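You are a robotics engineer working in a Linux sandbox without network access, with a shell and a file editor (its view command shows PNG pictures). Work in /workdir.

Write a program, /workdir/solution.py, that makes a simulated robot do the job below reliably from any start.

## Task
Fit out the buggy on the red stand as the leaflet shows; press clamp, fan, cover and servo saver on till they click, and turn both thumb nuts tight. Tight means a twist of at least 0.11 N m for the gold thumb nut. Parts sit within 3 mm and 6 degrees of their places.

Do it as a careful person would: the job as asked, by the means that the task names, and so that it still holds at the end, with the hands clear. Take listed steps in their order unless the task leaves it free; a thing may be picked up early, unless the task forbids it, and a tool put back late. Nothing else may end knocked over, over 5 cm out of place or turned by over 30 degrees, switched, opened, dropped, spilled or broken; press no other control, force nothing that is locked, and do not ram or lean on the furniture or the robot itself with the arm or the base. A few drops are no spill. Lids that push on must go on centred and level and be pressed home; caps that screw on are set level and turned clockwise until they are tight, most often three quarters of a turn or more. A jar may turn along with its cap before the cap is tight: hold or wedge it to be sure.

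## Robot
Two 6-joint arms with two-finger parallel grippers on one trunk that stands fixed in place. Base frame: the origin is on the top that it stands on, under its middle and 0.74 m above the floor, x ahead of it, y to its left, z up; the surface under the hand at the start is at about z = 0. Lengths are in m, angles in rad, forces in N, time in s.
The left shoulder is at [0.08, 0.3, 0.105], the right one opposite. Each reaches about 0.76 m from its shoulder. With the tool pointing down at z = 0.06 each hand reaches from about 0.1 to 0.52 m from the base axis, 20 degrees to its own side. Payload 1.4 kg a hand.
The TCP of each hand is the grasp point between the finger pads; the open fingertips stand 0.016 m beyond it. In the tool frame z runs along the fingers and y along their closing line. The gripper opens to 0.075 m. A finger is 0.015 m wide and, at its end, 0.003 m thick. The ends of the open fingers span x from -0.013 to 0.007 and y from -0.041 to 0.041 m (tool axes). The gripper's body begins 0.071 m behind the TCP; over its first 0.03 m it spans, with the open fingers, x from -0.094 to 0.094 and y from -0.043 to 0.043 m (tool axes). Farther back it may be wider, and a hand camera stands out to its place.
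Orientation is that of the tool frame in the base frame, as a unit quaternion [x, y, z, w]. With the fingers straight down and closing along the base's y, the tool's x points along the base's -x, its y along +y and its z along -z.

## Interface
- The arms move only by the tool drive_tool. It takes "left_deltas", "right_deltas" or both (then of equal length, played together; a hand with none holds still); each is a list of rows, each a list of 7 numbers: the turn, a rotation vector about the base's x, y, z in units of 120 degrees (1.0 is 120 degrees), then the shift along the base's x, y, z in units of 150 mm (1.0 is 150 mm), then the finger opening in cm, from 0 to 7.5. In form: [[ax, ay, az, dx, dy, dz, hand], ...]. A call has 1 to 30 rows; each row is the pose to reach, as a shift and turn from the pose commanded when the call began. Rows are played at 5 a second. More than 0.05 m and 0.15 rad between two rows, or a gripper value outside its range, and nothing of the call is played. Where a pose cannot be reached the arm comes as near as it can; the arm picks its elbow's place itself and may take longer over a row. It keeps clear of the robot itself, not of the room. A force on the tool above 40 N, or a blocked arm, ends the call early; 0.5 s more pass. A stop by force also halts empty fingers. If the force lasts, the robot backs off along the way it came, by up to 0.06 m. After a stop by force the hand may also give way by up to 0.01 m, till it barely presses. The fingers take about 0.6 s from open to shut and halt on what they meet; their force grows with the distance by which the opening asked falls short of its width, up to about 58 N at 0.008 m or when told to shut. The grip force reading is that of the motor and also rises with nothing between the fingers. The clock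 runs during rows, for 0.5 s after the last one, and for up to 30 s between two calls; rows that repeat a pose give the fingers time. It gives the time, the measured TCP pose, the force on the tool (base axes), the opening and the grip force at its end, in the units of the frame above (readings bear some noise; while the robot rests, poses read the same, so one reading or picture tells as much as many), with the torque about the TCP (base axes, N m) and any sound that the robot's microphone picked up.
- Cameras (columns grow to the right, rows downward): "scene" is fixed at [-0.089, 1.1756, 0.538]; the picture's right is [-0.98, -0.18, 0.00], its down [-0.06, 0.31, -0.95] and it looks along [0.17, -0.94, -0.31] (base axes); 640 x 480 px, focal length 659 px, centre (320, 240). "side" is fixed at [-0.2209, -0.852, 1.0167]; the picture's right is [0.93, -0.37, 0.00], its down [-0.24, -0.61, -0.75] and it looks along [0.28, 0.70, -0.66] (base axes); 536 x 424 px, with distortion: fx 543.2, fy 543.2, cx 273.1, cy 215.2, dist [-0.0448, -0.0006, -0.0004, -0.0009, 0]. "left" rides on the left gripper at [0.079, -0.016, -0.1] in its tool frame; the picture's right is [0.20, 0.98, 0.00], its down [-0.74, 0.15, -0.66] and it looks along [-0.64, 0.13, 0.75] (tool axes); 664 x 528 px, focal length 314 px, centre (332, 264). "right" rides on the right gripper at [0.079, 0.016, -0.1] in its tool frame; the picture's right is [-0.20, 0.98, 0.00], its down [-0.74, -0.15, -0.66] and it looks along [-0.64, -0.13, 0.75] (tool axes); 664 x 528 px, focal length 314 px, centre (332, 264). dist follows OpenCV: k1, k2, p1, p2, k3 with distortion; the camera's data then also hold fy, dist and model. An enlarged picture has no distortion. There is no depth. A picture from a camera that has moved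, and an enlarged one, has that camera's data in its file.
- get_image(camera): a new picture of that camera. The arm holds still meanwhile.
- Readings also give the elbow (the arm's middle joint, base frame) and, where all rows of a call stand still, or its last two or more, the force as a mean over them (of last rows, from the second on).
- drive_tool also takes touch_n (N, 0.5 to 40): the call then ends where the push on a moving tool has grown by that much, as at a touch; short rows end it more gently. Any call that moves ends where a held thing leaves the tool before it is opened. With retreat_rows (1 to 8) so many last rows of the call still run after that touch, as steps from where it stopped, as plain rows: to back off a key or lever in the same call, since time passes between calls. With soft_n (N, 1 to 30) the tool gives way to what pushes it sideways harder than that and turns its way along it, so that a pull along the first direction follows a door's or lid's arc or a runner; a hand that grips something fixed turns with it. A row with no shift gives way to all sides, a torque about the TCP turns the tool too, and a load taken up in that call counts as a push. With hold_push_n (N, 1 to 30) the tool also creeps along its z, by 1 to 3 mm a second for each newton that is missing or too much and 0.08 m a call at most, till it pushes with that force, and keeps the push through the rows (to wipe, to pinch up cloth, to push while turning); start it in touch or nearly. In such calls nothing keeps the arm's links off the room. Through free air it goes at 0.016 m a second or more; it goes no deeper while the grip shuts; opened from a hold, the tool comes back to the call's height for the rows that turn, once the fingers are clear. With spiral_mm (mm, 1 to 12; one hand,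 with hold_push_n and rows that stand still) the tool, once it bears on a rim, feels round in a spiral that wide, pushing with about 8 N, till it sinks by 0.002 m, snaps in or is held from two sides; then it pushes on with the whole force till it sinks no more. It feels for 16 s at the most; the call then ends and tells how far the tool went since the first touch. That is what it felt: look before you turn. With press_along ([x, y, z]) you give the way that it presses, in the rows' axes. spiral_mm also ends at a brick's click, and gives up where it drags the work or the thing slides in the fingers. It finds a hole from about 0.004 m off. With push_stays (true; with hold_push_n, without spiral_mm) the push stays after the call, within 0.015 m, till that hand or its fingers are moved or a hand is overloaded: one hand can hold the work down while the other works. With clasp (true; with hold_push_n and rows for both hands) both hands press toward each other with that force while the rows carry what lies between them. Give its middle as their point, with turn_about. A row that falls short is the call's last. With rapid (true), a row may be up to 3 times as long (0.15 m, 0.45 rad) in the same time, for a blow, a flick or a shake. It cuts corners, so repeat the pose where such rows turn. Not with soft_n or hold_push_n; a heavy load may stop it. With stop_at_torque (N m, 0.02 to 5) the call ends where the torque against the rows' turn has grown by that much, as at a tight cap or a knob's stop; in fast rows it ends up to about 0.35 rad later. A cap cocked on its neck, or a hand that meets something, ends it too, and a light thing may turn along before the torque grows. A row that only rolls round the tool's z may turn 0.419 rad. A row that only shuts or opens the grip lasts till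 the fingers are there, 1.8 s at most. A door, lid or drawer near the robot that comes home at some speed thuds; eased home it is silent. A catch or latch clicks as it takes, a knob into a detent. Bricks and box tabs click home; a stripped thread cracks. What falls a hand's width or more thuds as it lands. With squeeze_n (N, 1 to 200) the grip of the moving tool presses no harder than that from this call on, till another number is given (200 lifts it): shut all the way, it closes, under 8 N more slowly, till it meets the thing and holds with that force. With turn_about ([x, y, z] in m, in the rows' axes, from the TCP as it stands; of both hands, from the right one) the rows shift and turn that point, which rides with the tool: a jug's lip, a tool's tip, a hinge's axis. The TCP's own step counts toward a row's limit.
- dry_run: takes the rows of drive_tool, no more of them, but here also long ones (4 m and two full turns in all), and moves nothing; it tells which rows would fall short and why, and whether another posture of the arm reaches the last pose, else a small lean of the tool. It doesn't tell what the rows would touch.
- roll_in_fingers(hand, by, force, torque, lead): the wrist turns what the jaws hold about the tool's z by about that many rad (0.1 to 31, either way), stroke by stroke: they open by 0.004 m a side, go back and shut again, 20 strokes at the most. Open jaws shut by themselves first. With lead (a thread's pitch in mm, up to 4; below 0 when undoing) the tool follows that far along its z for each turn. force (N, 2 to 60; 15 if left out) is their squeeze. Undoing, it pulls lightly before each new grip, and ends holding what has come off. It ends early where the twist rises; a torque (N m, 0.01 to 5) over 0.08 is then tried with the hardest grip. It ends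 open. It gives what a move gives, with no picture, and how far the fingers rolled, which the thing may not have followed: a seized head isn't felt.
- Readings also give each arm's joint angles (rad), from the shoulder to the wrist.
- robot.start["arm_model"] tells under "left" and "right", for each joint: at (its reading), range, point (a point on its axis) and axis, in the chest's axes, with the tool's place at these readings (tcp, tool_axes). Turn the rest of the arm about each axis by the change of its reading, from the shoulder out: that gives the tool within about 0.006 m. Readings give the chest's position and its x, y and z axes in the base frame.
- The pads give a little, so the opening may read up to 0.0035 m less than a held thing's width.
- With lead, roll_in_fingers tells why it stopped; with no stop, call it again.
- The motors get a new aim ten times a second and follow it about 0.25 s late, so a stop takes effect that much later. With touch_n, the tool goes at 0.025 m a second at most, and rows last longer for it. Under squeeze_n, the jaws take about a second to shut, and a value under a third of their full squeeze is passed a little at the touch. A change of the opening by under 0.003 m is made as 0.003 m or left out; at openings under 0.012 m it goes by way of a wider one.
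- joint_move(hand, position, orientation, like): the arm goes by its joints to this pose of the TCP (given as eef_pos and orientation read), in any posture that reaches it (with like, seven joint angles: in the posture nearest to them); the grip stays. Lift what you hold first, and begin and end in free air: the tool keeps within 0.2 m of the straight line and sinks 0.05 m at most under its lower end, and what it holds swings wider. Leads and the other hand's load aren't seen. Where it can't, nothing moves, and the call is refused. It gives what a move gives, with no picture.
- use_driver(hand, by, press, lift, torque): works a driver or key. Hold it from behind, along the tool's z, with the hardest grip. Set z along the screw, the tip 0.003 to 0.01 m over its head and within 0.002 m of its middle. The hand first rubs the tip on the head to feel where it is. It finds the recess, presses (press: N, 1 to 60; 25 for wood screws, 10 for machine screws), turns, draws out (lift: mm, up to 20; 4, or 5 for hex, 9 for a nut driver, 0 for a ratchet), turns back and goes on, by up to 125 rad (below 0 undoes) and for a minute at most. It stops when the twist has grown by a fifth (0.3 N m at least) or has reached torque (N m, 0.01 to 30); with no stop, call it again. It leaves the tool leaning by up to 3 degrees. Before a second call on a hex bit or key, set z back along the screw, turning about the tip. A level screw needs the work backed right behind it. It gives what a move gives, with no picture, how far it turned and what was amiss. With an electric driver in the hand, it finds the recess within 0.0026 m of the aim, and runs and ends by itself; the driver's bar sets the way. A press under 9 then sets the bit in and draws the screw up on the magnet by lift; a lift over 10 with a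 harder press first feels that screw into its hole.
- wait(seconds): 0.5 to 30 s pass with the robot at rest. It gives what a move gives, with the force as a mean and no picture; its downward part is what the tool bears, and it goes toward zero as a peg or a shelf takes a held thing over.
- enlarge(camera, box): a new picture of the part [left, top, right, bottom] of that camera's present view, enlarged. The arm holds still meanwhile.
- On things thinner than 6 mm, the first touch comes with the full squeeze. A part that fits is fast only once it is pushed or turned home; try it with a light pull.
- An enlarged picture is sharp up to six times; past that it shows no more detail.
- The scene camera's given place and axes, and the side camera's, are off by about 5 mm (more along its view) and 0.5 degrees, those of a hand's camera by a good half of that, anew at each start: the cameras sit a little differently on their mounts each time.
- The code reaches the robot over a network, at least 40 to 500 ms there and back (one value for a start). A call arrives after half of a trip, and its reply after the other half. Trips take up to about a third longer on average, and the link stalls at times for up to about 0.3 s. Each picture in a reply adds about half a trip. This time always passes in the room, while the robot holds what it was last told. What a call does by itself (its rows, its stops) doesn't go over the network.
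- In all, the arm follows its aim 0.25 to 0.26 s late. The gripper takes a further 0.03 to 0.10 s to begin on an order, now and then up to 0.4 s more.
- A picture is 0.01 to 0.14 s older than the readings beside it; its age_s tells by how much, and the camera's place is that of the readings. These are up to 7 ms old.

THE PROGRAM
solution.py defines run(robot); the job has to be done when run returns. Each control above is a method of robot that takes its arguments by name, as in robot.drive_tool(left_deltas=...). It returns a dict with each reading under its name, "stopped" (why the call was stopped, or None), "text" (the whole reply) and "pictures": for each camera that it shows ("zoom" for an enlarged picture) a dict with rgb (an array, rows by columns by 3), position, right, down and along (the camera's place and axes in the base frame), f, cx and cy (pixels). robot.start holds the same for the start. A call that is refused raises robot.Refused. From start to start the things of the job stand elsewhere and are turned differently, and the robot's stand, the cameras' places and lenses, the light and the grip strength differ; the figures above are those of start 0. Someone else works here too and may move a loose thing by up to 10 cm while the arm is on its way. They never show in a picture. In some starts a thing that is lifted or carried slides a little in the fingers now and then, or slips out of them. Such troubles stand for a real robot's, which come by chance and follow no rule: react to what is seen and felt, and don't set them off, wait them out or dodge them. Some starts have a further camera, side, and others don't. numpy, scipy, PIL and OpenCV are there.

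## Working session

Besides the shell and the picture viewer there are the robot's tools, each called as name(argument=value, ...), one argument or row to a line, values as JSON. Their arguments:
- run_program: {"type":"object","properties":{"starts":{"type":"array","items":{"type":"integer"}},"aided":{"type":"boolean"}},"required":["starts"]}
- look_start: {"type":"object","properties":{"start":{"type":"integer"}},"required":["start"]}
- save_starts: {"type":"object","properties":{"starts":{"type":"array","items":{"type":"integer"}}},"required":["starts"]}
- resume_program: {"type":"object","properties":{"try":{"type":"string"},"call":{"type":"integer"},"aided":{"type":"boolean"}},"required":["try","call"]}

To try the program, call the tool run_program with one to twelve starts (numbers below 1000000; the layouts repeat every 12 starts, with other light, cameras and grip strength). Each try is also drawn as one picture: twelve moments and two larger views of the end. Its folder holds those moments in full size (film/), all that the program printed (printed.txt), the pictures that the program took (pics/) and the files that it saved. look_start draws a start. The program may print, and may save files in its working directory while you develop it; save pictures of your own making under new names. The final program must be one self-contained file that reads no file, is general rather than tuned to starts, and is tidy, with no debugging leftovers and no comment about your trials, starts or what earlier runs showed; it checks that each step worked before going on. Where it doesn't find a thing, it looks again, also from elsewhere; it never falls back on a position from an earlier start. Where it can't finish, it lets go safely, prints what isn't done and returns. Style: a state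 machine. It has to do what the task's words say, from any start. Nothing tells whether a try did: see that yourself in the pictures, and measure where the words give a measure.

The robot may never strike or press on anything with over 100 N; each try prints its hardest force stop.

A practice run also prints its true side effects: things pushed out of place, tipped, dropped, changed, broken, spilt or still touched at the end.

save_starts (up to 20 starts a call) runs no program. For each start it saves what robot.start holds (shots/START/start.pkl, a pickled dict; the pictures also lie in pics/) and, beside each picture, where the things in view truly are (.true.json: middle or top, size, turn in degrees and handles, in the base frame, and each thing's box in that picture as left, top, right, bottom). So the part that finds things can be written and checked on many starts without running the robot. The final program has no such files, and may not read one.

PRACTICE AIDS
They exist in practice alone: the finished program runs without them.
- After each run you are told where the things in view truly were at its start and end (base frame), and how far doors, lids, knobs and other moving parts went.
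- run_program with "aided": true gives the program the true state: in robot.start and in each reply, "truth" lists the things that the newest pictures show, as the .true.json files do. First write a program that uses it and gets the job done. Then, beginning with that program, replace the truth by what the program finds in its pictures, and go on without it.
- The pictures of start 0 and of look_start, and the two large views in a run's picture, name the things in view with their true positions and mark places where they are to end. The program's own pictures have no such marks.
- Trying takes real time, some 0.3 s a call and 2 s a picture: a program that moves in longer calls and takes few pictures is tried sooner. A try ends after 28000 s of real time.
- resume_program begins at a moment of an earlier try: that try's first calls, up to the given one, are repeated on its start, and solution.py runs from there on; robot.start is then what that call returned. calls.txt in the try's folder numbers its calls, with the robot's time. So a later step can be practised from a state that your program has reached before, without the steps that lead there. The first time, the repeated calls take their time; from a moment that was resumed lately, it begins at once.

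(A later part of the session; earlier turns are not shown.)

```bash
cd /workdir; cat src/s6_arm.py src/s8_sighting.py
```

```text
from s5_planning import *  # DEV

# ----------------------------------------------------------------------------------------------------------------------
# An arm: its true kinematics, learnt from pictures of the buggy, its motion and its camera
# ----------------------------------------------------------------------------------------------------------------------
OPEN = 0.075
LINK_WEIGHTS = ((1, 12.2, (0, 0, 0.132)), (2, 8.3, (-0.054, 0, 0.122)), (3, 4.5, (0, 0, 0.055)), (4, 3.4, (0, 0, 0)),
                (5, 5.4, (0.005, 0, 0.07)))
JOINT_LAG = np.array([0.004, 0.014, 0.007, 0.007, 0.010, 0.005])
JOINT_STIFFNESS = np.array([80, 80, 80, 10, 10, 10])
JOINT_LEVERS = np.array([0.35, 0.35, 0.3, 0.25, 0.18, 0.06])
JOINT_PLAY = np.array([0.002, 0.002, 0.002, 0.003, 0.003, 0.004])
ERROR_SPREAD = np.r_[0.025, 0.025, 0.01, 0.006, 0.008, 0.02,        # the arm's foot: shift and turn
                     0.001, 0.012, 0.012, 0.06, 0.06, 0.06,         # the joints' zeros
                     0.001, 0.002, 0.003, 0.008, 0.008, 0.005,      # the joints' give, rad per N m
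                     0.0015, 0.0015, 0.0015, 0.005, 0.005, 0.001]   # the hand on the wrist: shift and turn


class Trouble(Exception):
    """A step did not go as it should."""


class Link:
    """The connection to the robot, with its latest readings."""

    def __init__(self, robot):
        self.robot, self.state, self.clicks = robot, robot.start, 0

    def call(self, name, **arguments):
        try:
            reply = getattr(self.robot, name)(**arguments)
        except self.robot.Refused as refusal:
            raise Trouble(f'{name} was refused: {refusal}') from None
        self.clicks += any(sound in str(reply.get('heard')) for sound in ('click', 'snap'))
        if 'left_eef_pos' in reply:
            self.state = reply
        return reply


def camera_of(picture):
    return pose(squared_up(np.array([picture[k] for k in ('right', 'down', 'along')]).T), picture['position'])


def gravity_torques(frames):
    moment, weight, torques = 0, 0, []
    for k, mass, centre in reversed(LINK_WEIGHTS):
        moment, weight = moment + mass * apply(frames[k], centre), weight + mass
        lever, axis = moment - weight * frames[k][..., :3, 3], frames[k][..., :3, JOINT_AXES[k]]
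        torques.append(lever[..., 0] * axis[..., 1] - lever[..., 1] * axis[..., 0])
    return np.stack([0 * torques[0]] + torques[::-1], -1)


class Sight:
    """Pictures taken from one posture, and where the camera then stood."""

    def __init__(self, arm, views, q):
        self.arm, self.views, self.q, self.gap = arm, views, q, arm.gap
        self.camera = arm.tool(q) @ arm.mount
        self.located = False

    @property
    def tool(self):
        return self.camera @ inv(self.arm.mount)

    @property
    def hand(self):
        return hand_shape(round(self.gap / MM)), inv(self.arm.mount)

    def seen(self, things):
        """(shape, pose) pairs as the camera has them, and the hand."""
        return [(shape, inv(self.camera) @ where) for shape, where in things] + [self.hand]


class Arm:
    def __init__(self, link, hand):
        self.link, self.hand = link, hand
        self.origin, self.errors = np.eye(4), np.zeros(len(ERROR_SPREAD))
        self.covariance, self.fixes = np.diag(ERROR_SPREAD ** 2), []
        self.mount, self.gain = camera_mount(hand), np.ones(3)
        self.stated_mount = inv(forward(hand, self.q)) @ camera_of(link.state['pictures'][hand])
        self.commanded, self.grip, self.load, self.held = self.q, OPEN, None, None
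        self.sag, self.push = np.zeros(6), np.zeros(6)

    def reading(self, name):
        return np.array(self.link.state[f'{self.hand}_{name}'], float)

    @property
    def q(self):
        """The joint readings, refined by the finer reading of the tool's place."""
        a, s = self.reading('joint angles'), -SIDE[self.hand]
        q = np.array([s * a[0], a[1], a[3], a[4], s * (a[5] - np.pi / 2), s * a[6]])
        slopes = jacobian(self.hand, q)[:3]
        miss = self.reading('eef_pos') - forward(self.hand, q)[:3, 3]
        return q + slopes.T @ np.linalg.solve(slopes @ slopes.T + 0.02 * np.eye(3), miss)

    @property
    def gap(self):
        return float(self.reading('opening'))

    @property
    def base(self):
        return self.origin @ nudge(self.errors[:6])

    # Kinematics

    def bend(self, q, errors):
        """How far the true joint angles lie from their readings."""
        return errors[6:12] + errors[12:18] * gravity_torques(link_frames(self.hand, q + errors[6:12]))

    def frames(self, q, errors=None):
        errors = self.errors if errors is None else errors
        base = self.origin @ nudge(errors[:6])
        frames = [base @ frame for frame in link_frames(self.hand, q + self.bend(q, errors))]
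        return frames[:-1] + [frames[-1] @ nudge(errors[18:])]

    def tool(self, q=None):
        return self.frames(self.q if q is None else q)[-1]

    def solve(self, tools):
        """The joint readings at which the tool truly has these poses, and their distance from the limits."""
        true, margin = inverse(self.hand, inv(self.base) @ tools @ inv(nudge(self.errors[18:])))
        q = true - self.errors[6:12]
        for _ in range(2):
            q = true - self.bend(q, self.errors)
        return q, np.minimum(margin, np.minimum(q - LOWER, UPPER - q).min(-1))

    def misses(self, q, buggy, errors):
        """By what step the buggy, seen at these poses in the camera, lies off the world's origin."""
        return step_of(self.frames(q, errors)[-1] @ self.mount @ buggy)

    def slopes(self, q, buggy):
        here = self.misses(q, buggy, self.errors)
        steps = np.eye(len(self.errors)) * 1e-5
        return here, np.stack([(self.misses(q, buggy, self.errors + step) - here) / 1e-5 for step in steps], -1)

    @staticmethod
    def scatter(slopes):
        """The covariance that the play in the joints leaves."""
        play = slopes[..., 6:12] * JOINT_PLAY
        return play @ np.swapaxes(play, -1, -2) + np.diag(np.square([0.0003] * 3 + [0.001] * 3))

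    def doubt(self, sight):
        """The covariance of the world's pose in a sight."""
        slopes = self.slopes(sight.q, inv(sight.camera))[1]
        return slopes @ self.covariance @ slopes.T + self.scatter(slopes)

    def learn(self, q, fit):
        """Adds one sighting of the buggy and fits the arm's errors to all of them."""
        self.fixes.append((q, fit.where, fit.information))
        postures, seen, information = map(np.array, zip(*self.fixes))
        for _ in range(3):
            miss, slopes = self.slopes(postures, seen)
            weight = np.linalg.solve(np.eye(6) + information @ self.scatter(slopes), information)
            if len(self.fixes) > 4:
                weight /= 1 + np.einsum('ni,nij,nj->n', miss, weight, miss)[:, None, None] / 40
            weighted = np.swapaxes(slopes, 1, 2) @ weight
            self.covariance = np.linalg.inv((weighted @ slopes).sum(0) + np.diag(ERROR_SPREAD ** -2.0))
            self.errors -= self.covariance @ (np.einsum('nij,nj->i', weighted, miss) + self.errors / ERROR_SPREAD ** 2)

    # Motion

    def rows(self, commands, grip=None):
        """Plays joint commands, one to a row."""
        self.grip = self.grip if grip is None else grip
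        commands = np.clip(commands, LOWER, UPPER)
        for first in range(0, len(commands), 30):
            start, tools = forward(self.hand, self.commanded), forward(self.hand, commands[first:first + 30])
            turns = turn_of(tools[:, :3, :3] @ start[:3, :3].T) / (120 * DEG)
            shifts = (tools[:, :3, 3] - start[:3, 3]) / 0.15
            rows = np.c_[turns, shifts, np.full(len(tools), np.clip(self.grip, 0, OPEN) * 100)]
            reply = self.link.call('drive_tool', **{f'{self.hand}_deltas': rows.tolist()})
            self.commanded = commands[first + len(tools) - 1]
            if reply['stopped']:
                self.relax()
                raise Trouble(f'the {self.hand} arm stopped: {reply["stopped"]}')

    def relax(self):
        """Commands the posture that the arm is in, which takes all force off it."""
        self.commanded, self.push = self.q, np.zeros(6)
        tool = forward(self.hand, self.commanded)
        self.link.call('joint_move', hand=self.hand, position=tool[:3, 3].tolist(),
                       orientation=Rotation.from_matrix(tool[:3, :3]).as_quat().tolist(),
                       like=self.reading('joint angles').tolist())

    def play(self, commands, grip=None):
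        """Plays commands with as many rows between them as a row's limits ask for."""
        rows = [self.commanded]
        for q in np.clip(commands, LOWER, UPPER):
            for count in itertools.count(1):
                way = np.linspace(rows[-1], q, count + 1)
                tools = forward(self.hand, way)
                distance, angle = apart(tools[:-1], tools[1:])
                if distance.max() < 0.045 and angle.max() < 0.14:
                    break
            rows += list(way[1:])
        self.rows(rows[1:], grip)

    def follow(self, way, grip=None, push=0):
        """Moves through postures, leading each joint by as much as its friction makes it trail."""
        lead, commands = np.clip(self.commanded - self.q - self.offset(self.q) - self.push, -JOINT_LAG, JOINT_LAG), []
        for a, b in zip([self.q, *way], way):
            lead = np.clip(lead + 4 * (b - a), -JOINT_LAG, JOINT_LAG)
            commands.append(b + 0.9 * lead + self.offset(b))
        pushes, self.push = np.linspace(self.push, push + np.zeros(6), len(way) + 1)[1:], push + np.zeros(6)
        self.play(commands + pushes, grip)

    def glide(self, tools, step=0.012, grip=None, force=None, point=None):
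        """Moves the tool on straight lines through some poses, by `step` a row, and builds up a force at a point."""
        way = []
        for a, b in zip([self.tool(), *tools], tools):
            distance, angle = apart(a, b)
            way += list(between(a, b, np.linspace(0, 1, int(max(distance, 0.15 * angle) / step) + 2)[1:]))
        way = self.solve(np.array(way))[0]
        self.follow(way, grip, 0 if force is None else self.bearing(way[-1], force, point))

    def settle(self, tool, tolerance, tries=3):
        """Works the joints through their friction till the tool has a pose; its height may be twice as far off."""
        goal = self.solve(tool)[0]
        for _ in range(tries):
            q, here = self.q, self.tool()
            if norm((here - tool)[:3, 3] * (1, 1, 0.5)) < tolerance and apart(here, tool)[1] < 15 * tolerance:
                return
            sign, off = np.sign(goal - q), np.abs(goal - q) * JOINT_LEVERS > 0.0003
            first = np.where(off, q + self.offset(q) + 0.6 * sign * JOINT_LAG, self.commanded)
            last = np.where(off, goal + self.offset(q) + 0.85 * sign * JOINT_LAG, self.commanded)
            self.play(np.linspace(first, last, 3))
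            moved = (self.q - q) * sign > 0.001
            self.sag = self.sag + off * np.where(moved, 0.4 * (goal - self.q), 0.0015 * sign)

    def bearing(self, q, force, point=None):
        """How far the joints' commands have to lie beyond a posture for the tool to bear on a point with a force."""
        lever = np.zeros(3) if point is None else point - self.tool(q)[:3, 3]
        return np.r_[force, np.cross(lever, force)] @ jacobian(self.hand, q + self.errors[6:12]) / JOINT_STIFFNESS

    def offset(self, q):
        """What is added to a command to bear the load, and for the sag that has been found in this posture."""
        return self.sag + (self.bearing(q, Z * self.load.kind.weight) if self.load else 0)

    def set_grip(self, gap):
        self.rows([self.commanded] * 2, gap)

    # Pictures

    def picture(self, box=None):
        if box is None:
            return self.link.call('get_image', camera=self.hand)['pictures'][self.hand]
        return self.link.call('enlarge', camera=self.hand, box=[float(v) for v in box])['pictures']['zoom']

    def look(self, boxes=(None,)):
        pictures = [self.picture(box) for box in boxes]
        q = inverse(self.hand, camera_of(pictures[0]) @ inv(self.stated_mount))[0]
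        return Sight(self, [View(picture, self.gain) for picture in pictures], q)


LENS = np.array([332, 264, 313.8])


def box_round(points, least=2.0, most=5.0):
    """The box of a hand camera's picture that shows points given in the camera's frame, enlarged within bounds."""
    pixels = points[:, :2] / np.maximum(points[:, 2:], 0.02) * LENS[2] + LENS[:2]
    low, high = pixels.min(0), pixels.max(0)
    half = LENS[:2] / np.clip((2 * LENS[:2] / (high - low + 1)).min(), least, most)
    middle = np.clip((low + high) / 2, half, 2 * LENS[:2] - half)
    return [*(middle - half), *(middle + half)]


def cameras_facing(target, distances, elevations, azimuths, pixel=(332, 115)):
    """Camera poses, in every spin, that show the target at a given pixel."""
    distance, elevation, azimuth, spin = [
        a.ravel() for a in np.meshgrid(distances, elevations, azimuths, np.arange(24) * 15 * DEG)]
    ray = unit(np.r_[pixel - LENS[:2], LENS[2]])
    to_axis = turn(unit(np.cross(ray, Z)) * np.arccos(ray[2]))
    aim = rot(2, azimuth) @ rot(1, -np.pi / 2 - elevation)
    return pose(aim @ rot(2, spin) @ to_axis, target - distance[:, None] * aim[:, :, 2])
from s7_grasps import *  # DEV

# ----------------------------------------------------------------------------------------------------------------------
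# Sightings: of the fingers, of the buggy, and of parts whose place is roughly known
# ----------------------------------------------------------------------------------------------------------------------
FAR_HALF = [166, 0, 498, 264]


def corners_round(kind, where, pad=0.012):
    return apply(where, np.array(list(itertools.product(*zip(kind.shape.low - pad, kind.shape.high + pad)))))


def zoom_on(arm, points, most=4.0):
    return box_round(apply(inv(arm.tool() @ arm.mount), points), 1.3, most)


def fit_mount(sight):
    """Finds how the camera sits on the hand from where the fingers show."""
    arm, shape, guess = sight.arm, sight.hand[0], inv(camera_mount(sight.arm.hand))
    starts = [best_shift(sight.views[0], shape, shifted(guess, Z * depth * MM), reach=20) for depth in range(-9, 10, 3)]
    fits = [Fit(sight.views, shape, guess, [0.004] * 3 + [0.006] * 3, (), (12, 6, 3, 3), start=where)
            for where, _ in sorted(starts, key=lambda start: -start[1])[:3]]
    fit = max(fits, key=lambda fit: fit.score)
    note('mount', arm.hand, fit.score, step_of(inv(guess) @ fit.where) * 1000)  # DEV
    arm.mount = inv(fit.where)
    sight.camera = arm.tool(sight.q) @ arm.mount
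    return fit.score


def fit_buggy(bench, sight):
    """Fits the buggy in a sight and lets the arm learn from it; gives the buggy's pose as the arm believed it, or None."""
    arm, view, guess = sight.arm, sight.views[0], inv(sight.camera)
    others = sight.seen([part.thing for part in bench.parts if part is not arm.load])
    others += [(arm.load.kind.shape, inv(arm.mount) @ arm.held)] if arm.load else []
    starts = [guess]
    if len(arm.fixes) < 3:
        axis = unit(apply(guess, BUGGY.middle))
        shifts = [best_shift(view, BUGGY, pose(turn(axis * k * 2.5 * DEG)) @ guess, others, 60) for k in range(-4, 5)]
        starts = [where for where, _ in sorted(shifts, key=lambda shift: -shift[1])[:3]]
    elif len(arm.fixes) < 8:
        starts = [best_shift(view, BUGGY, guess, others, 24)[0], guess]
    finest = max(view.f for view in sight.views)
    for start in starts:
        fit = Fit(sight.views, BUGGY, guess, arm.doubt(sight) * 9, others, (0.025 * finest, 0.014 * finest, 6, 3.5), start)
        note('buggy', arm.hand, fit.score, fit.points, step_of(sight.camera @ fit.where) * 1000); show(fit, 'b')  # DEV
        if fit.score > 0.6 and fit.points > 80:
            arm.learn(sight.q, fit)
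            sight.camera, sight.located = inv(fit.where), True
            return arm.tool(sight.q) @ arm.mount @ fit.where
    return None


def viewpoint(bench, arm, cameras, margin=0.03, costs=None):
    """The nearest free posture that gives one of these camera poses, or the one of the least cost; None if there is none."""
    q, reach = arm.solve(cameras @ inv(arm.mount))
    costs = joint_span(q - arm.q) + 0.1 * q[:, 4] ** 2 if costs is None else costs
    order = np.argsort(np.where(reach > 0.06, costs, np.inf))[:min(400, np.count_nonzero(reach > 0.06))]
    space = bench.planned_space(arm, None)
    for some in np.array_split(order, 8) if len(order) > 8 else ():
        free = some[space.all(q[some]) > margin]
        if len(free):
            return q[free[0]]
    return None


def calibrate(bench, arm):
    """Shows the arm the buggy from several sides, till it knows where its hand truly is."""
    random = np.random.default_rng(1)
    for count in range(14):
        if len(arm.fixes) < 2:
            cameras = cameras_facing(Z * 0.05, [0.3, 0.33], np.radians([50, 65, 80]), np.arange(12) * 30 * DEG)
            q = viewpoint(bench, arm, cameras, 0.05, random.random(len(cameras)) if count else None)
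        else:
            target = random.uniform((-0.06, -0.1, 0.05), (0.06, 0.1, 0.05))
            cameras = cameras_facing(target, [0.2, 0.24, 0.3], np.radians([40, 55, 70, 85]), np.arange(12) * 30 * DEG)
            q = viewpoint(bench, arm, cameras, 0.04, random.random(len(cameras)))
        if q is None:
            continue
        bench.travel(arm, q)
        sight = arm.look([None, FAR_HALF])
        if not arm.fixes:
            fit_mount(sight)
        fit_buggy(bench, sight)
        if len(arm.fixes) >= 7:
            return
    raise Trouble(f'the {arm.hand} camera does not make out the buggy')


def fit_part(bench, sight, part, spread, search=0.0):
    """Fits a part near its believed pose; the spread is in the world's axes, the search an angle in the picture."""
    view, shape, guess = sight.views[-1], part.kind.shape, inv(sight.camera) @ part.where
    others = sight.seen([thing for thing in bench.things(part) if thing[0].exact])
    start = best_shift(view, shape, guess, others, view.f * search)[0] if search else guess
    prior = covariance_in(pose(part.where[:3, :3].T, shape.middle), spread)
    fit = Fit([view], shape, guess, prior, others, (view.f * 0.015, 8, 5), start)
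    note('part', part.kind.name, fit.score, fit.points, (sight.camera @ fit.where - part.where)[:3, 3] * 1000, turn_of((sight.camera @ fit.where @ inv(part.where))[:3, :3]) / DEG); show(fit, 'p')  # DEV
    return fit


def fit_load(bench, sight):
    """Fits the part in the hand. The fingers centre it and square it up along their closing line, but it may have slid."""
    arm, view, shape = sight.arm, sight.views[-1], sight.arm.load.kind.shape
    others = sight.seen([thing for thing in bench.things(arm.load) if thing[0].exact])
    spin, down = 0.1 if arm.load.kind is SAVER else 0.015, unit(-sight.tool[2, :3] * (1, 0, 1))

    def fitted(slide, tilt, looseness):
        held = pose(p=TIP + slide * down) @ pose(rot(1, tilt)) @ pose(p=-TIP) @ arm.held
        spread = [0.002 * looseness, 0.0004, 0.001 * looseness, 0.012, 0.04 * looseness, spin]
        prior = covariance_in(inv(held) @ pose(p=TIP), spread)
        return Fit([view], shape, inv(arm.mount) @ held, prior, others, (view.f * 0.02, 8, 5))

    fit = fitted(0, 0, 1)
    if fit.score < 0.75:
        tried = [(slide * MM, 0) for slide in (4, 8, 12, 16)] + [(0, tilt * DEG) for tilt in (-25, -12, 12, 25)]
        other = max((fitted(*guess, 2.5) for guess in tried), key=lambda fit: fit.score)
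        fit = other if other.score > fit.score + 0.1 else fit
    note('load', arm.load.kind.name, fit.score, fit.points, (arm.mount @ fit.where - arm.held)[:3, 3] * 1000, turn_of((arm.mount @ fit.where @ inv(arm.held))[:3, :3]) / DEG); show(fit, 'l')  # DEV
    return fit
```

```bash
cd /workdir; cat src/s7_grasps.py
```

```text
from s6_arm import *  # DEV

# ----------------------------------------------------------------------------------------------------------------------
# What is known of the bench, and the choice of grasps
# ----------------------------------------------------------------------------------------------------------------------
TIP = np.array([0.0005, 0, FINGERTIP])
PARKED = {hand: np.array([0.9 * SIDE[hand], -0.3, 1.2, 1.3, 0, 0]) for hand in HANDS}


class Part:
    def __init__(self, kind, where):
        self.kind, self.where, self.seat = kind, where, None

    @property
    def thing(self):
        return self.kind.shape, self.where

    @property
    def middle(self):
        return apply(self.where, self.kind.shape.middle)


class Bench:
    """The arms and all things round them, in the buggy's frame."""

    def __init__(self, arms):
        self.arms, self.parts, self.clutter = arms, [], []

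    def things(self, without=None):
        fixed = [(BUGGY, np.eye(4)), (FURNITURE, np.eye(4)), (MAST, self.arms['left'].base)]
        fixed += [(ARM_FOOT, arm.base @ pose(p=arm_base(hand) * (1, 1, 0))) for hand, arm in self.arms.items()]
        return fixed + self.clutter + [part.thing for part in self.parts if part is not without]

    def other(self, arm):
        return next(other for other in self.arms.values() if other is not arm)

    def space(self, arm, gap=0.0):
        other = self.other(arm)
        spheres = np.vstack(arm_spheres(other.hand, other.frames(other.q), OPEN))
        load = apply(arm.held, skin(arm.load.kind)) if arm.load else None
        return Space(arm, self.things(arm.load), spheres, max(gap, arm.gap), load)

    def park(self, arm):
        if joint_span(arm.q - PARKED[arm.hand]) > 0.04:
            self.move(arm, PARKED[arm.hand])

    def travel(self, arm, q, gap=None):
        """Moves an arm to a posture, once the other one is out of the way."""
        self.park(self.other(arm))
        self.move(arm, q, gap)

    def move(self, arm, q, gap=None):
        way = self.space(arm, gap or 0.0).route(arm.q, q)
        if way is None:
            raise Trouble(f'the {arm.hand} arm has no free way')
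        arm.sag = np.zeros(6)
        arm.follow([posture for corner in way[1:-1] for posture in (corner, corner)] + [q], gap)
        if joint_span(arm.q - q) > 0.012:
            note('off after travel', (arm.q - q) * 1000)  # DEV
            arm.relax()
            arm.follow([q])

    def planned_space(self, arm, without):
        """The room that an arm will have once the other one is parked."""
        other = self.other(arm)
        spheres = np.vstack(arm_spheres(other.hand, other.frames(PARKED[other.hand]), OPEN))
        return Space(arm, self.things(without), spheres, OPEN)


@functools.cache
def skin(kind):
    """Points all over a part."""
    points = np.vstack([kind.shape.surface(6 * MM)[0], kind.shape.corners])
    return points[np.unique(np.rint(points / (4 * MM)), axis=0, return_index=True)[1]]


@functools.cache
def grasps(kind):
    """All ways to hold a kind of part, its symmetry aside: the tool's poses in its frame, the widths, the costs, and the
    further costs of seating it that way."""
    most = 138 if len(kind.rests) > 1 else 48
    tilts = np.arange(-most, most + 1, 6) * DEG
    found = []
    for number, (heading, width, places) in enumerate(kind.grips + kind.pinches):
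        firm = number < len(kind.grips)
        for (rank, place), spin in itertools.product(enumerate(places), (0, np.pi) if kind.turns == 1 else (0,)):
            r = rot(2, np.pi / 2 - heading + spin) @ DOWN @ rot(1, tilts)
            cost = 0.25 * (rank > 0) + min((norm(place[:2]) / 0.02) ** 2, 1 + norm(place[:2]) / 0.03) + (not firm)
            found += [(tool, width, cost, 0 if firm else np.inf) for tool in pose(r, place - r @ TIP)]
    if kind is MOTOR:
        rolls = [pose(p=0.018 * Z) @ pose(rot(0, angle * DEG)) @ pose(p=-0.018 * Z) for angle in (-32, -16, 16, 32)]
        found += [(roll @ tool, width, cost + 0.5, 0) for roll in rolls for tool, width, cost, _ in found[::2]]
    return tuple(map(np.array, zip(*found)))


def shortage(room, enough):
    """A cost that begins where the room is less than enough and grows as it runs out."""
    return np.where(room > 0, 6 * np.maximum(1 - room / enough, 0) ** 2, np.inf)


def lean_costs(tools):
    lean = np.arccos(np.clip(-tools[..., 2, 2], -1, 1))
    return np.where(lean < 75 * DEG, (lean / 0.5) ** 2, np.inf)


def table_costs(hand, tools):
    """The cost of the hand's lean and of its nearness to the table."""
    palm = palm_spheres(hand)
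    heights = [tools[..., 2, :3] @ points.T + tools[..., 2, 3:] for points in (palm[:, :3], finger_cloud(0.03)[::2])]
    return (lean_costs(tools) + shortage((heights[0] - palm[:, 3]).min(-1) - 0.002, 0.012)
            + shortage(heights[1].min(-1) - 0.0003, 0.002))


def hold_costs(space, tools, widths, seated=False):
    """How hard it is to have the hand in these poses, and by how much each finger can then open."""
    shape = tools.shape[:-2]
    tools, widths = tools.reshape(-1, 4, 4), np.broadcast_to(widths, shape).ravel()
    q, margin = space.arm.solve(tools)
    costs = shortage(margin - 0.02, 0.12) + lean_costs(tools) * (3 if seated else 1)
    plays, enough = np.zeros(len(tools)), 0.002 if seated else 0.005
    for width in np.unique(widths):
        use = np.nonzero(np.isfinite(costs) & (widths == width))[0]
        if len(use):
            space.gap = min(OPEN, width + 0.012)
            costs[use] += shortage(space.body(q[use]) - 0.002, 0.012)
            costs[use] += shortage(apply(tools[use], finger_cloud(width))[..., 2].min(-1) - 0.0003, 0.002)
            use = use[np.isfinite(costs[use])]
        if len(use):
            shut, narrow, wide = [space.fingers(tools[use], width + 2 * play) for play in (0, 0.003, 0.007)]
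            options = [shortage(np.minimum(shut, narrow) - 0.0005, enough) + 0.7,
                       shortage(np.min([shut, narrow, wide], 0) - 0.0005, enough)]
            costs[use] += np.min(options, 0)
            plays[use] = np.where(options[0] < options[1], 0.003, 0.007)
    return costs.reshape(shape), plays.reshape(shape)


def along(offsets, spacing=0.004):
    """Points on the way from the origin through some others."""
    ends = [np.zeros(3), *offsets]
    return np.vstack([np.linspace(a, b, int(norm(b - a) / spacing) + 2)[1:] for a, b in zip(ends, ends[1:])])


def ways_out(tool, loaded):
    """Ways on which the hand may leave a pose, as offsets from it, the plainest first."""
    back = -tool[:3, 2]
    level = unit(np.cross(tool[:3, 1], Z))
    level = level if level @ back >= 0 else -level
    for height in (0.045, 0.03, 0.07):
        yield [Z * height]
        if back[2] < 0.99:
            yield [back * height]
    for length in (0.02, 0.04, 0.06, 0.09, 0.13):
        for angle in (0, 25, -25, 50, -50, 75, -75, 110, -110, 180) if loaded else (0, 180):
            slide = rot(2, angle * DEG) @ level * length + Z * 0.003
            yield [Z * 0.003, slide, slide + Z * 0.035]


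def way_out(space, tool, gap, load=None, part=None):
    """The best way between a pose and free air, and its cost. The open fingers have to pass the part."""
    space.gap, space.load = gap, None if load is None else np.c_[load, np.zeros(len(load))]
    best = np.inf, None
    for rank, offsets in enumerate(ways_out(tool, load is not None)):
        if 0.04 * rank >= best[0]:
            break
        tools = pose(tool[:3, :3], tool[:3, 3] + along(offsets))
        q, margin = space.arm.solve(tools)
        if margin.min() < 0.02:
            continue
        cost = 0.04 * rank + shortage(space.all(q[-1:])[0] - 0.006, 0.012)
        rooms = (lambda: space.fingers(tools[1:]).min(),
                 lambda: space.body(q).min() / 2,
                 lambda: distance_to(space.things, apply(tools[1:], load), 0.02).min() + 0.001 if part is None
                 else space.fingers(tools, things=[part]).min() + 0.003)
        for room in rooms:
            if cost < best[0]:
                cost += shortage(room(), 0.005)
        if cost < best[0]:
            best = cost, offsets
    space.load = None
    return best


class Hold:
    """A grasp of a part at one place, with the opening of the fingers and the ways of the open and the loaded hand."""

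    def __init__(self, space, kind, index, where, seated=False):
        self.arm, self.index, self.where = space.arm, index, where
        self.grasp, self.width, cost, _ = [values[index] for values in grasps(kind)]
        self.tool = shifted(where @ self.grasp, Z * (kind.drop + 0.0015) * seated)
        room_cost, play = hold_costs(space, self.tool, self.width, seated)
        self.gap, self.cost = min(OPEN, self.width + 2 * play), (cost + room_cost) * (1.5 if seated else 1)
        if np.isfinite(self.cost):
            cost, self.open_way = way_out(space, self.tool, self.gap, part=(kind.shape, where))
            self.cost += cost
        if np.isfinite(self.cost):
            lift = Z * (kind.entry + 0.003) * seated
            cost, way = way_out(space, shifted(self.tool, lift), self.width, apply(inv(self.grasp), skin(kind)))
            self.cost, self.loaded_way = self.cost + cost, way and [lift + offset for offset in way]


def rough_costs(space, kind, places, seated=False):
    """The cost of each grasp (columns) at each place (rows), the ways in and out aside."""
    tools, widths, costs, seating_costs = grasps(kind)
    room_costs = hold_costs(space, shifted(places[:, None] @ tools, Z * (kind.drop + 0.0015) * seated), widths, seated)[0]
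    return (room_costs + costs + seating_costs) * 1.5 if seated else room_costs + costs


def cheapest(rough, exact, tries=8):
    """Works out the choices with the least rough costs till none can be better; `exact` gives a cost and a result."""
    best = np.inf, None
    for count, index in enumerate(np.argsort(rough)[:4 * tries]):
        if rough[index] >= best[0] - 0.3 or count >= tries and best[1] is not None:
            break
        best = min(best, exact(index), key=lambda choice: choice[0])
    return best


class Options:
    """An arm's grasps of a part at one place, rated roughly; they are worked out in full on demand."""

    def __init__(self, space, kind, where, seated=False):
        self.space, self.kind, self.seated, self.holds = space, kind, seated, {}
        self.places = where @ kind.alike
        self.table = rough_costs(space, kind, self.places, seated)
        self.costs = self.table.min(0)

    def work_out(self, index, row):
        return Hold(self.space, self.kind, index, self.places[row], self.seated)

    def hold(self, index):
        """The cost of a grasp, and the grasp."""
        def exact(row):
            hold = self.work_out(index, row)
            return hold.cost, hold

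        if index not in self.holds:
            self.holds[index] = cheapest(self.table[:, index], exact, 1)
        return self.holds[index]


# ----------------------------------------------------------------------------------------------------------------------
# Moves: straight to the goal, or by way of a free place on the table for another grasp or the other arm
# ----------------------------------------------------------------------------------------------------------------------
STAGING_COST, WORST_HOLD = 2.0, 6.0


def openness_costs(bench, points, without):
    """How hard it is to get at things that lie at these points of the table."""
    room = distance_to(bench.things(without), points[:, None] * (1, 1, 0) + Z * [[0.012], [0.045], [0.09]]).min(1)
    room = np.minimum(room, np.minimum(points[:, :2] - TABLE[0], TABLE[1] - points[:, :2]).min(1))
    reach = np.array([norm((points - apply(arm.base, arm_base(hand)))[:, :2]) for hand, arm in bench.arms.items()])
    far = (np.maximum(np.maximum(0.22 - reach, reach - 0.44), 0) / 0.05) ** 2
    return shortage(room - 0.012, 0.06) + far.min(0)


def free_places(bench, part):
    """Poses on the open table in which a part may be put down, and their costs."""
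    x, y = np.meshgrid(np.arange(-0.27, 0.22, 0.025), np.arange(-0.33, 0.3, 0.025))
    points = np.c_[x.ravel(), y.ravel(), 0 * x.ravel()]
    costs = openness_costs(bench, points, part) + norm(points - part.middle)
    chosen = []
    for k in np.argsort(costs)[:np.count_nonzero(costs < 3)]:
        if all(norm(points[k] - points[j]) > 0.04 for j in chosen):
            chosen.append(k)
    yaws = np.arange(18) * 20 * DEG
    places = flat(points[chosen, :1], points[chosen, 1:2], 0, yaws)[:, :, None] @ part.kind.rests
    costs = np.broadcast_to(costs[chosen, None, None], places.shape[:3]).ravel()
    places = places.reshape(-1, 4, 4)
    room = distance_to(bench.things(part), apply(places, skin(part.kind)[::9])).min(-1)
    return places, costs + shortage(room - 0.01, 0.02)


def reach_costs(arm, tools):
    """A quick guess at how awkward tool poses are."""
    local = inv(arm.base) @ tools
    margin = inverse(arm.hand, local)[1]
    near = norm((local[..., :3, 3] - arm_base(arm.hand))[..., :2]) - 0.12
    return shortage(margin - 0.03, 0.15) + shortage(near, 0.1) + table_costs(arm.hand, tools)


def resting(kind, where):
    """The pose on the table that lies nearest to a given one."""
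    rest = kind.rests[np.argmax(kind.rests[:, 2, :3] @ where[2, :3])]
    turned = flat(0, 0, 0, yaw_of(where @ inv(rest))) @ rest
    return shifted(turned, (apply(where, kind.shape.middle) - apply(turned, kind.shape.middle)) * (1, 1, 0))


def release_poses(kind, places, grasp):
    """A part that is turned over is let go on an edge, where it rights itself, so that the hand need not lean so far."""
    if len(kind.rests) == 1:
        return places
    tools = places @ grasp
    lean = np.arctan2(-tools[..., 2, 0], -tools[..., 2, 2])
    tipped = tools @ pose(rot(1, np.sign(lean) * np.clip(np.abs(lean) - 25 * DEG, 0, 18 * DEG))) @ inv(grasp)
    return shifted(tipped, -Z * apply(tipped, kind.shape.corners)[..., 2].min(-1, keepdims=True))


def best_holds(options, count=4):
    """Some of the cheapest grasps that also serve on the open table, for each way that the part can lie there."""
    tools, found = grasps(options.kind)[0], {}
    for rest in options.kind.rests:
        costs = options.costs + table_costs(options.space.arm.hand, release_poses(options.kind, rest, tools) @ tools)
        usable = (index for index in np.argsort(costs)[:4 * count] if np.isfinite(costs[index]) and options.hold(index)[1])
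        found.update({index: options.hold(index)[1] for index in itertools.islice(usable, count)})
    return list(found.values())


def turnovers(kind):
    """The slanting grasps with which a part can be turned over, rated with the moves that are then still to come."""
    if len(kind.rests) == 1:
        return []
    return [types.SimpleNamespace(grasp=tool, width=width, cost=10) for tool, width, cost, _ in zip(*grasps(kind))
            if cost < 0.1 and abs(tool[1, 1]) > 0.9 and np.cos(52 * DEG) < -tool[2, 2] < np.cos(38 * DEG)]


def staged_move(bench, part, picks, goals):
    """The best move to a free place, rated with the move that can follow it."""
    kind = part.kind
    firsts = [(pick.space, hold) for pick in picks for hold in best_holds(pick)]
    lasts = [(goal.space, hold) for goal in goals for hold in best_holds(goal) + turnovers(kind)]
    if not firsts or not lasts:
        return np.inf, None
    places, place_costs = free_places(bench, part)
    releases = [release_poses(kind, places, hold.grasp)[:, None] for _, hold in firsts]
    variants = [places[:, None] @ kind.alike[::max(1, kind.turns // 4)]] * len(lasts)
    visits = list(zip(firsts + lasts, releases + variants))

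    def rated(costs, among):
        drops, lifts = costs[:len(firsts)], costs[len(firsts):]
        return drops, place_costs[among] + lifts.min(0) + STAGING_COST

    drops, after = rated(np.array([hold.cost + reach_costs(space.arm, poses @ hold.grasp).min(1)
                                   for (space, hold), poses in visits]), slice(None))
    rough = drops.min(0) + after
    short = np.argsort(rough)[:min(150, np.isfinite(rough).sum())]
    drops, after = rated(np.array([hold.cost + hold_costs(space, poses[short] @ hold.grasp, hold.width)[0].min(1)
                                   for (space, hold), poses in visits]), short)

    def exact(k):
        row = drops[:, k].argmin()
        space, first = firsts[row]
        drop = Hold(space, kind, first.index, releases[row][short[k], 0])
        return first.cost + drop.cost + after[k], (first, drop)

    return cheapest(drops.min(0) + after, exact, 4)


def direct_move(pick, goal):
    def exact(index):
        (pick_cost, first), (goal_cost, last) = pick.hold(index), goal.hold(index)
        return pick_cost + goal_cost, (first, last)

    return cheapest(pick.costs + goal.costs, exact)


def next_move(bench, part, picks, goals):
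    """The holds for taking a part up and for putting it down, and whether that is at a goal; None if there are none."""
    cost, move = min([direct_move(*pair) for pair in zip(picks, goals)], key=lambda choice: choice[0])
    if cost > min(p.costs.min() for p in picks) + min(g.costs.min() for g in goals) + STAGING_COST:
        staged_cost, staged = staged_move(bench, part, picks, goals)
        if staged_cost < cost:
            return *staged, False
    return move and (*move, True)


# ----------------------------------------------------------------------------------------------------------------------
# Raking: a part that the fingers cannot get at is pushed into the open with the edge or the end of the strap
# ----------------------------------------------------------------------------------------------------------------------
RAKE_HEIGHT = 0.003


def strokes(bench, part, strap):
    """Poses of the strap at the start of a push, its shifts, and the costs."""
    obstacles = [thing for thing in bench.things(part) if thing[0] is not STRAP.shape]
    points, rake = apply(part.where, skin(part.kind)), skin(STRAP)[::3]
    low, middle, found = points[points[:, 2] < points[:, 2].min() + 0.012], part.middle * (1, 1, 0), []
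    ways = [(yaw, at, cost) for yaw, side in ((0, 1), (np.pi, -1)) for end in (1,)
            for at, cost in (((0.01 * side, 0.049), 0), ((0.01 * side, 0.064), 0.4), ((0.01 * side, 0.077), 1.5))]
    ways.append((-np.pi / 2, (0, 0.089), 1.0))
    for heading in np.arange(24) * 15 * DEG:
        way = rot(2, heading) @ X
        behind = middle + way * (((low - middle) @ way).min() - 0.006)
        rolls = 4 * (way @ part.where[:3, 1]) ** 2 if part.kind is MOTOR else 0
        for length in (0.035, 0.06, 0.09):
            moved = way * (length - 0.006)
            path = points[::3] + np.linspace(0, 1, 6)[1:, None, None] * moved
            cost = rolls + 1.5 * openness_costs(bench, (middle + moved)[None], part)[0] + 3 * length
            if cost > 12 or distance_to(obstacles, path, 0.02).min() < 0.0005:
                continue
            for yaw, at, way_cost in ways:
                start = flat(*behind[:2], RAKE_HEIGHT, heading + yaw) @ flat(-at[0], -at[1])
                swept = apply(start, rake) + np.linspace(0, length, 6)[:, None, None] * way
                overlap = 1 if part.kind is NUT else part.kind.shape.radius / 0.025
                found.append((start, way * length,
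                              cost + way_cost * overlap + shortage(distance_to(obstacles, swept, 0.02).min() - 0.002, 0.008)))
    return sorted((stroke for stroke in found if np.isfinite(stroke[2])), key=lambda stroke: stroke[2])


class Sweep:
    """A grasp of the strap for one stroke, with the loaded hand's ways to its start and from its end."""

    def __init__(self, space, index, where, shift, cost, pushed):
        self.arm, self.index, self.where, self.shift = space.arm, index, where, shift
        self.grasp, self.width = grasps(STRAP)[0][index], grasps(STRAP)[1][index]
        self.tool, load, things = where @ self.grasp, apply(inv(self.grasp), skin(STRAP)), space.things
        self.back = shift - unit(shift) * 0.01
        space.things = things + [pushed.thing]
        in_cost, self.loaded_way = way_out(space, self.tool, self.width, load)
        space.things = things + [(pushed.kind.shape, shifted(pushed.where, shift - unit(shift) * 0.006))]
        out_cost, self.way_back = way_out(space, shifted(self.tool, self.back), self.width, load)
        space.things = things
        self.cost = cost + in_cost + out_cost


class Sweeps(Options):
    """An arm's grasps of the strap for pushing a part."""

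    def __init__(self, space, pushed, choices):
        space.things = [thing for thing in space.things if thing[1] is not pushed.where]
        self.space, self.kind, self.pushed, self.holds = space, STRAP, pushed, {}
        self.choices = [(start @ variant, shift, cost) for start, shift, cost in choices for variant in STRAP.alike]
        starts, shifts, costs = map(np.array, zip(*self.choices))
        tools, widths, grasp_costs, _ = grasps(STRAP)
        self.table = costs[:, None] + 0.3 * grasp_costs + np.where(np.arange(len(tools)) % 17 % 2, np.inf, 0)
        worst = np.zeros_like(self.table)
        for share in (0, 1, 0.5, 0.25, 0.75):
            row, column = np.nonzero(np.isfinite(self.table + worst))
            if len(row):
                poses = shifted(starts[row], share * shifts[row]) @ tools[column]
                worst[row, column] = np.maximum(worst[row, column], hold_costs(space, poses, widths[column])[0])
        self.table += worst
        self.costs = self.table.min(0)

    def work_out(self, index, row):
        return Sweep(self.space, index, *self.choices[row][:2], self.table[row, index], self.pushed)
```

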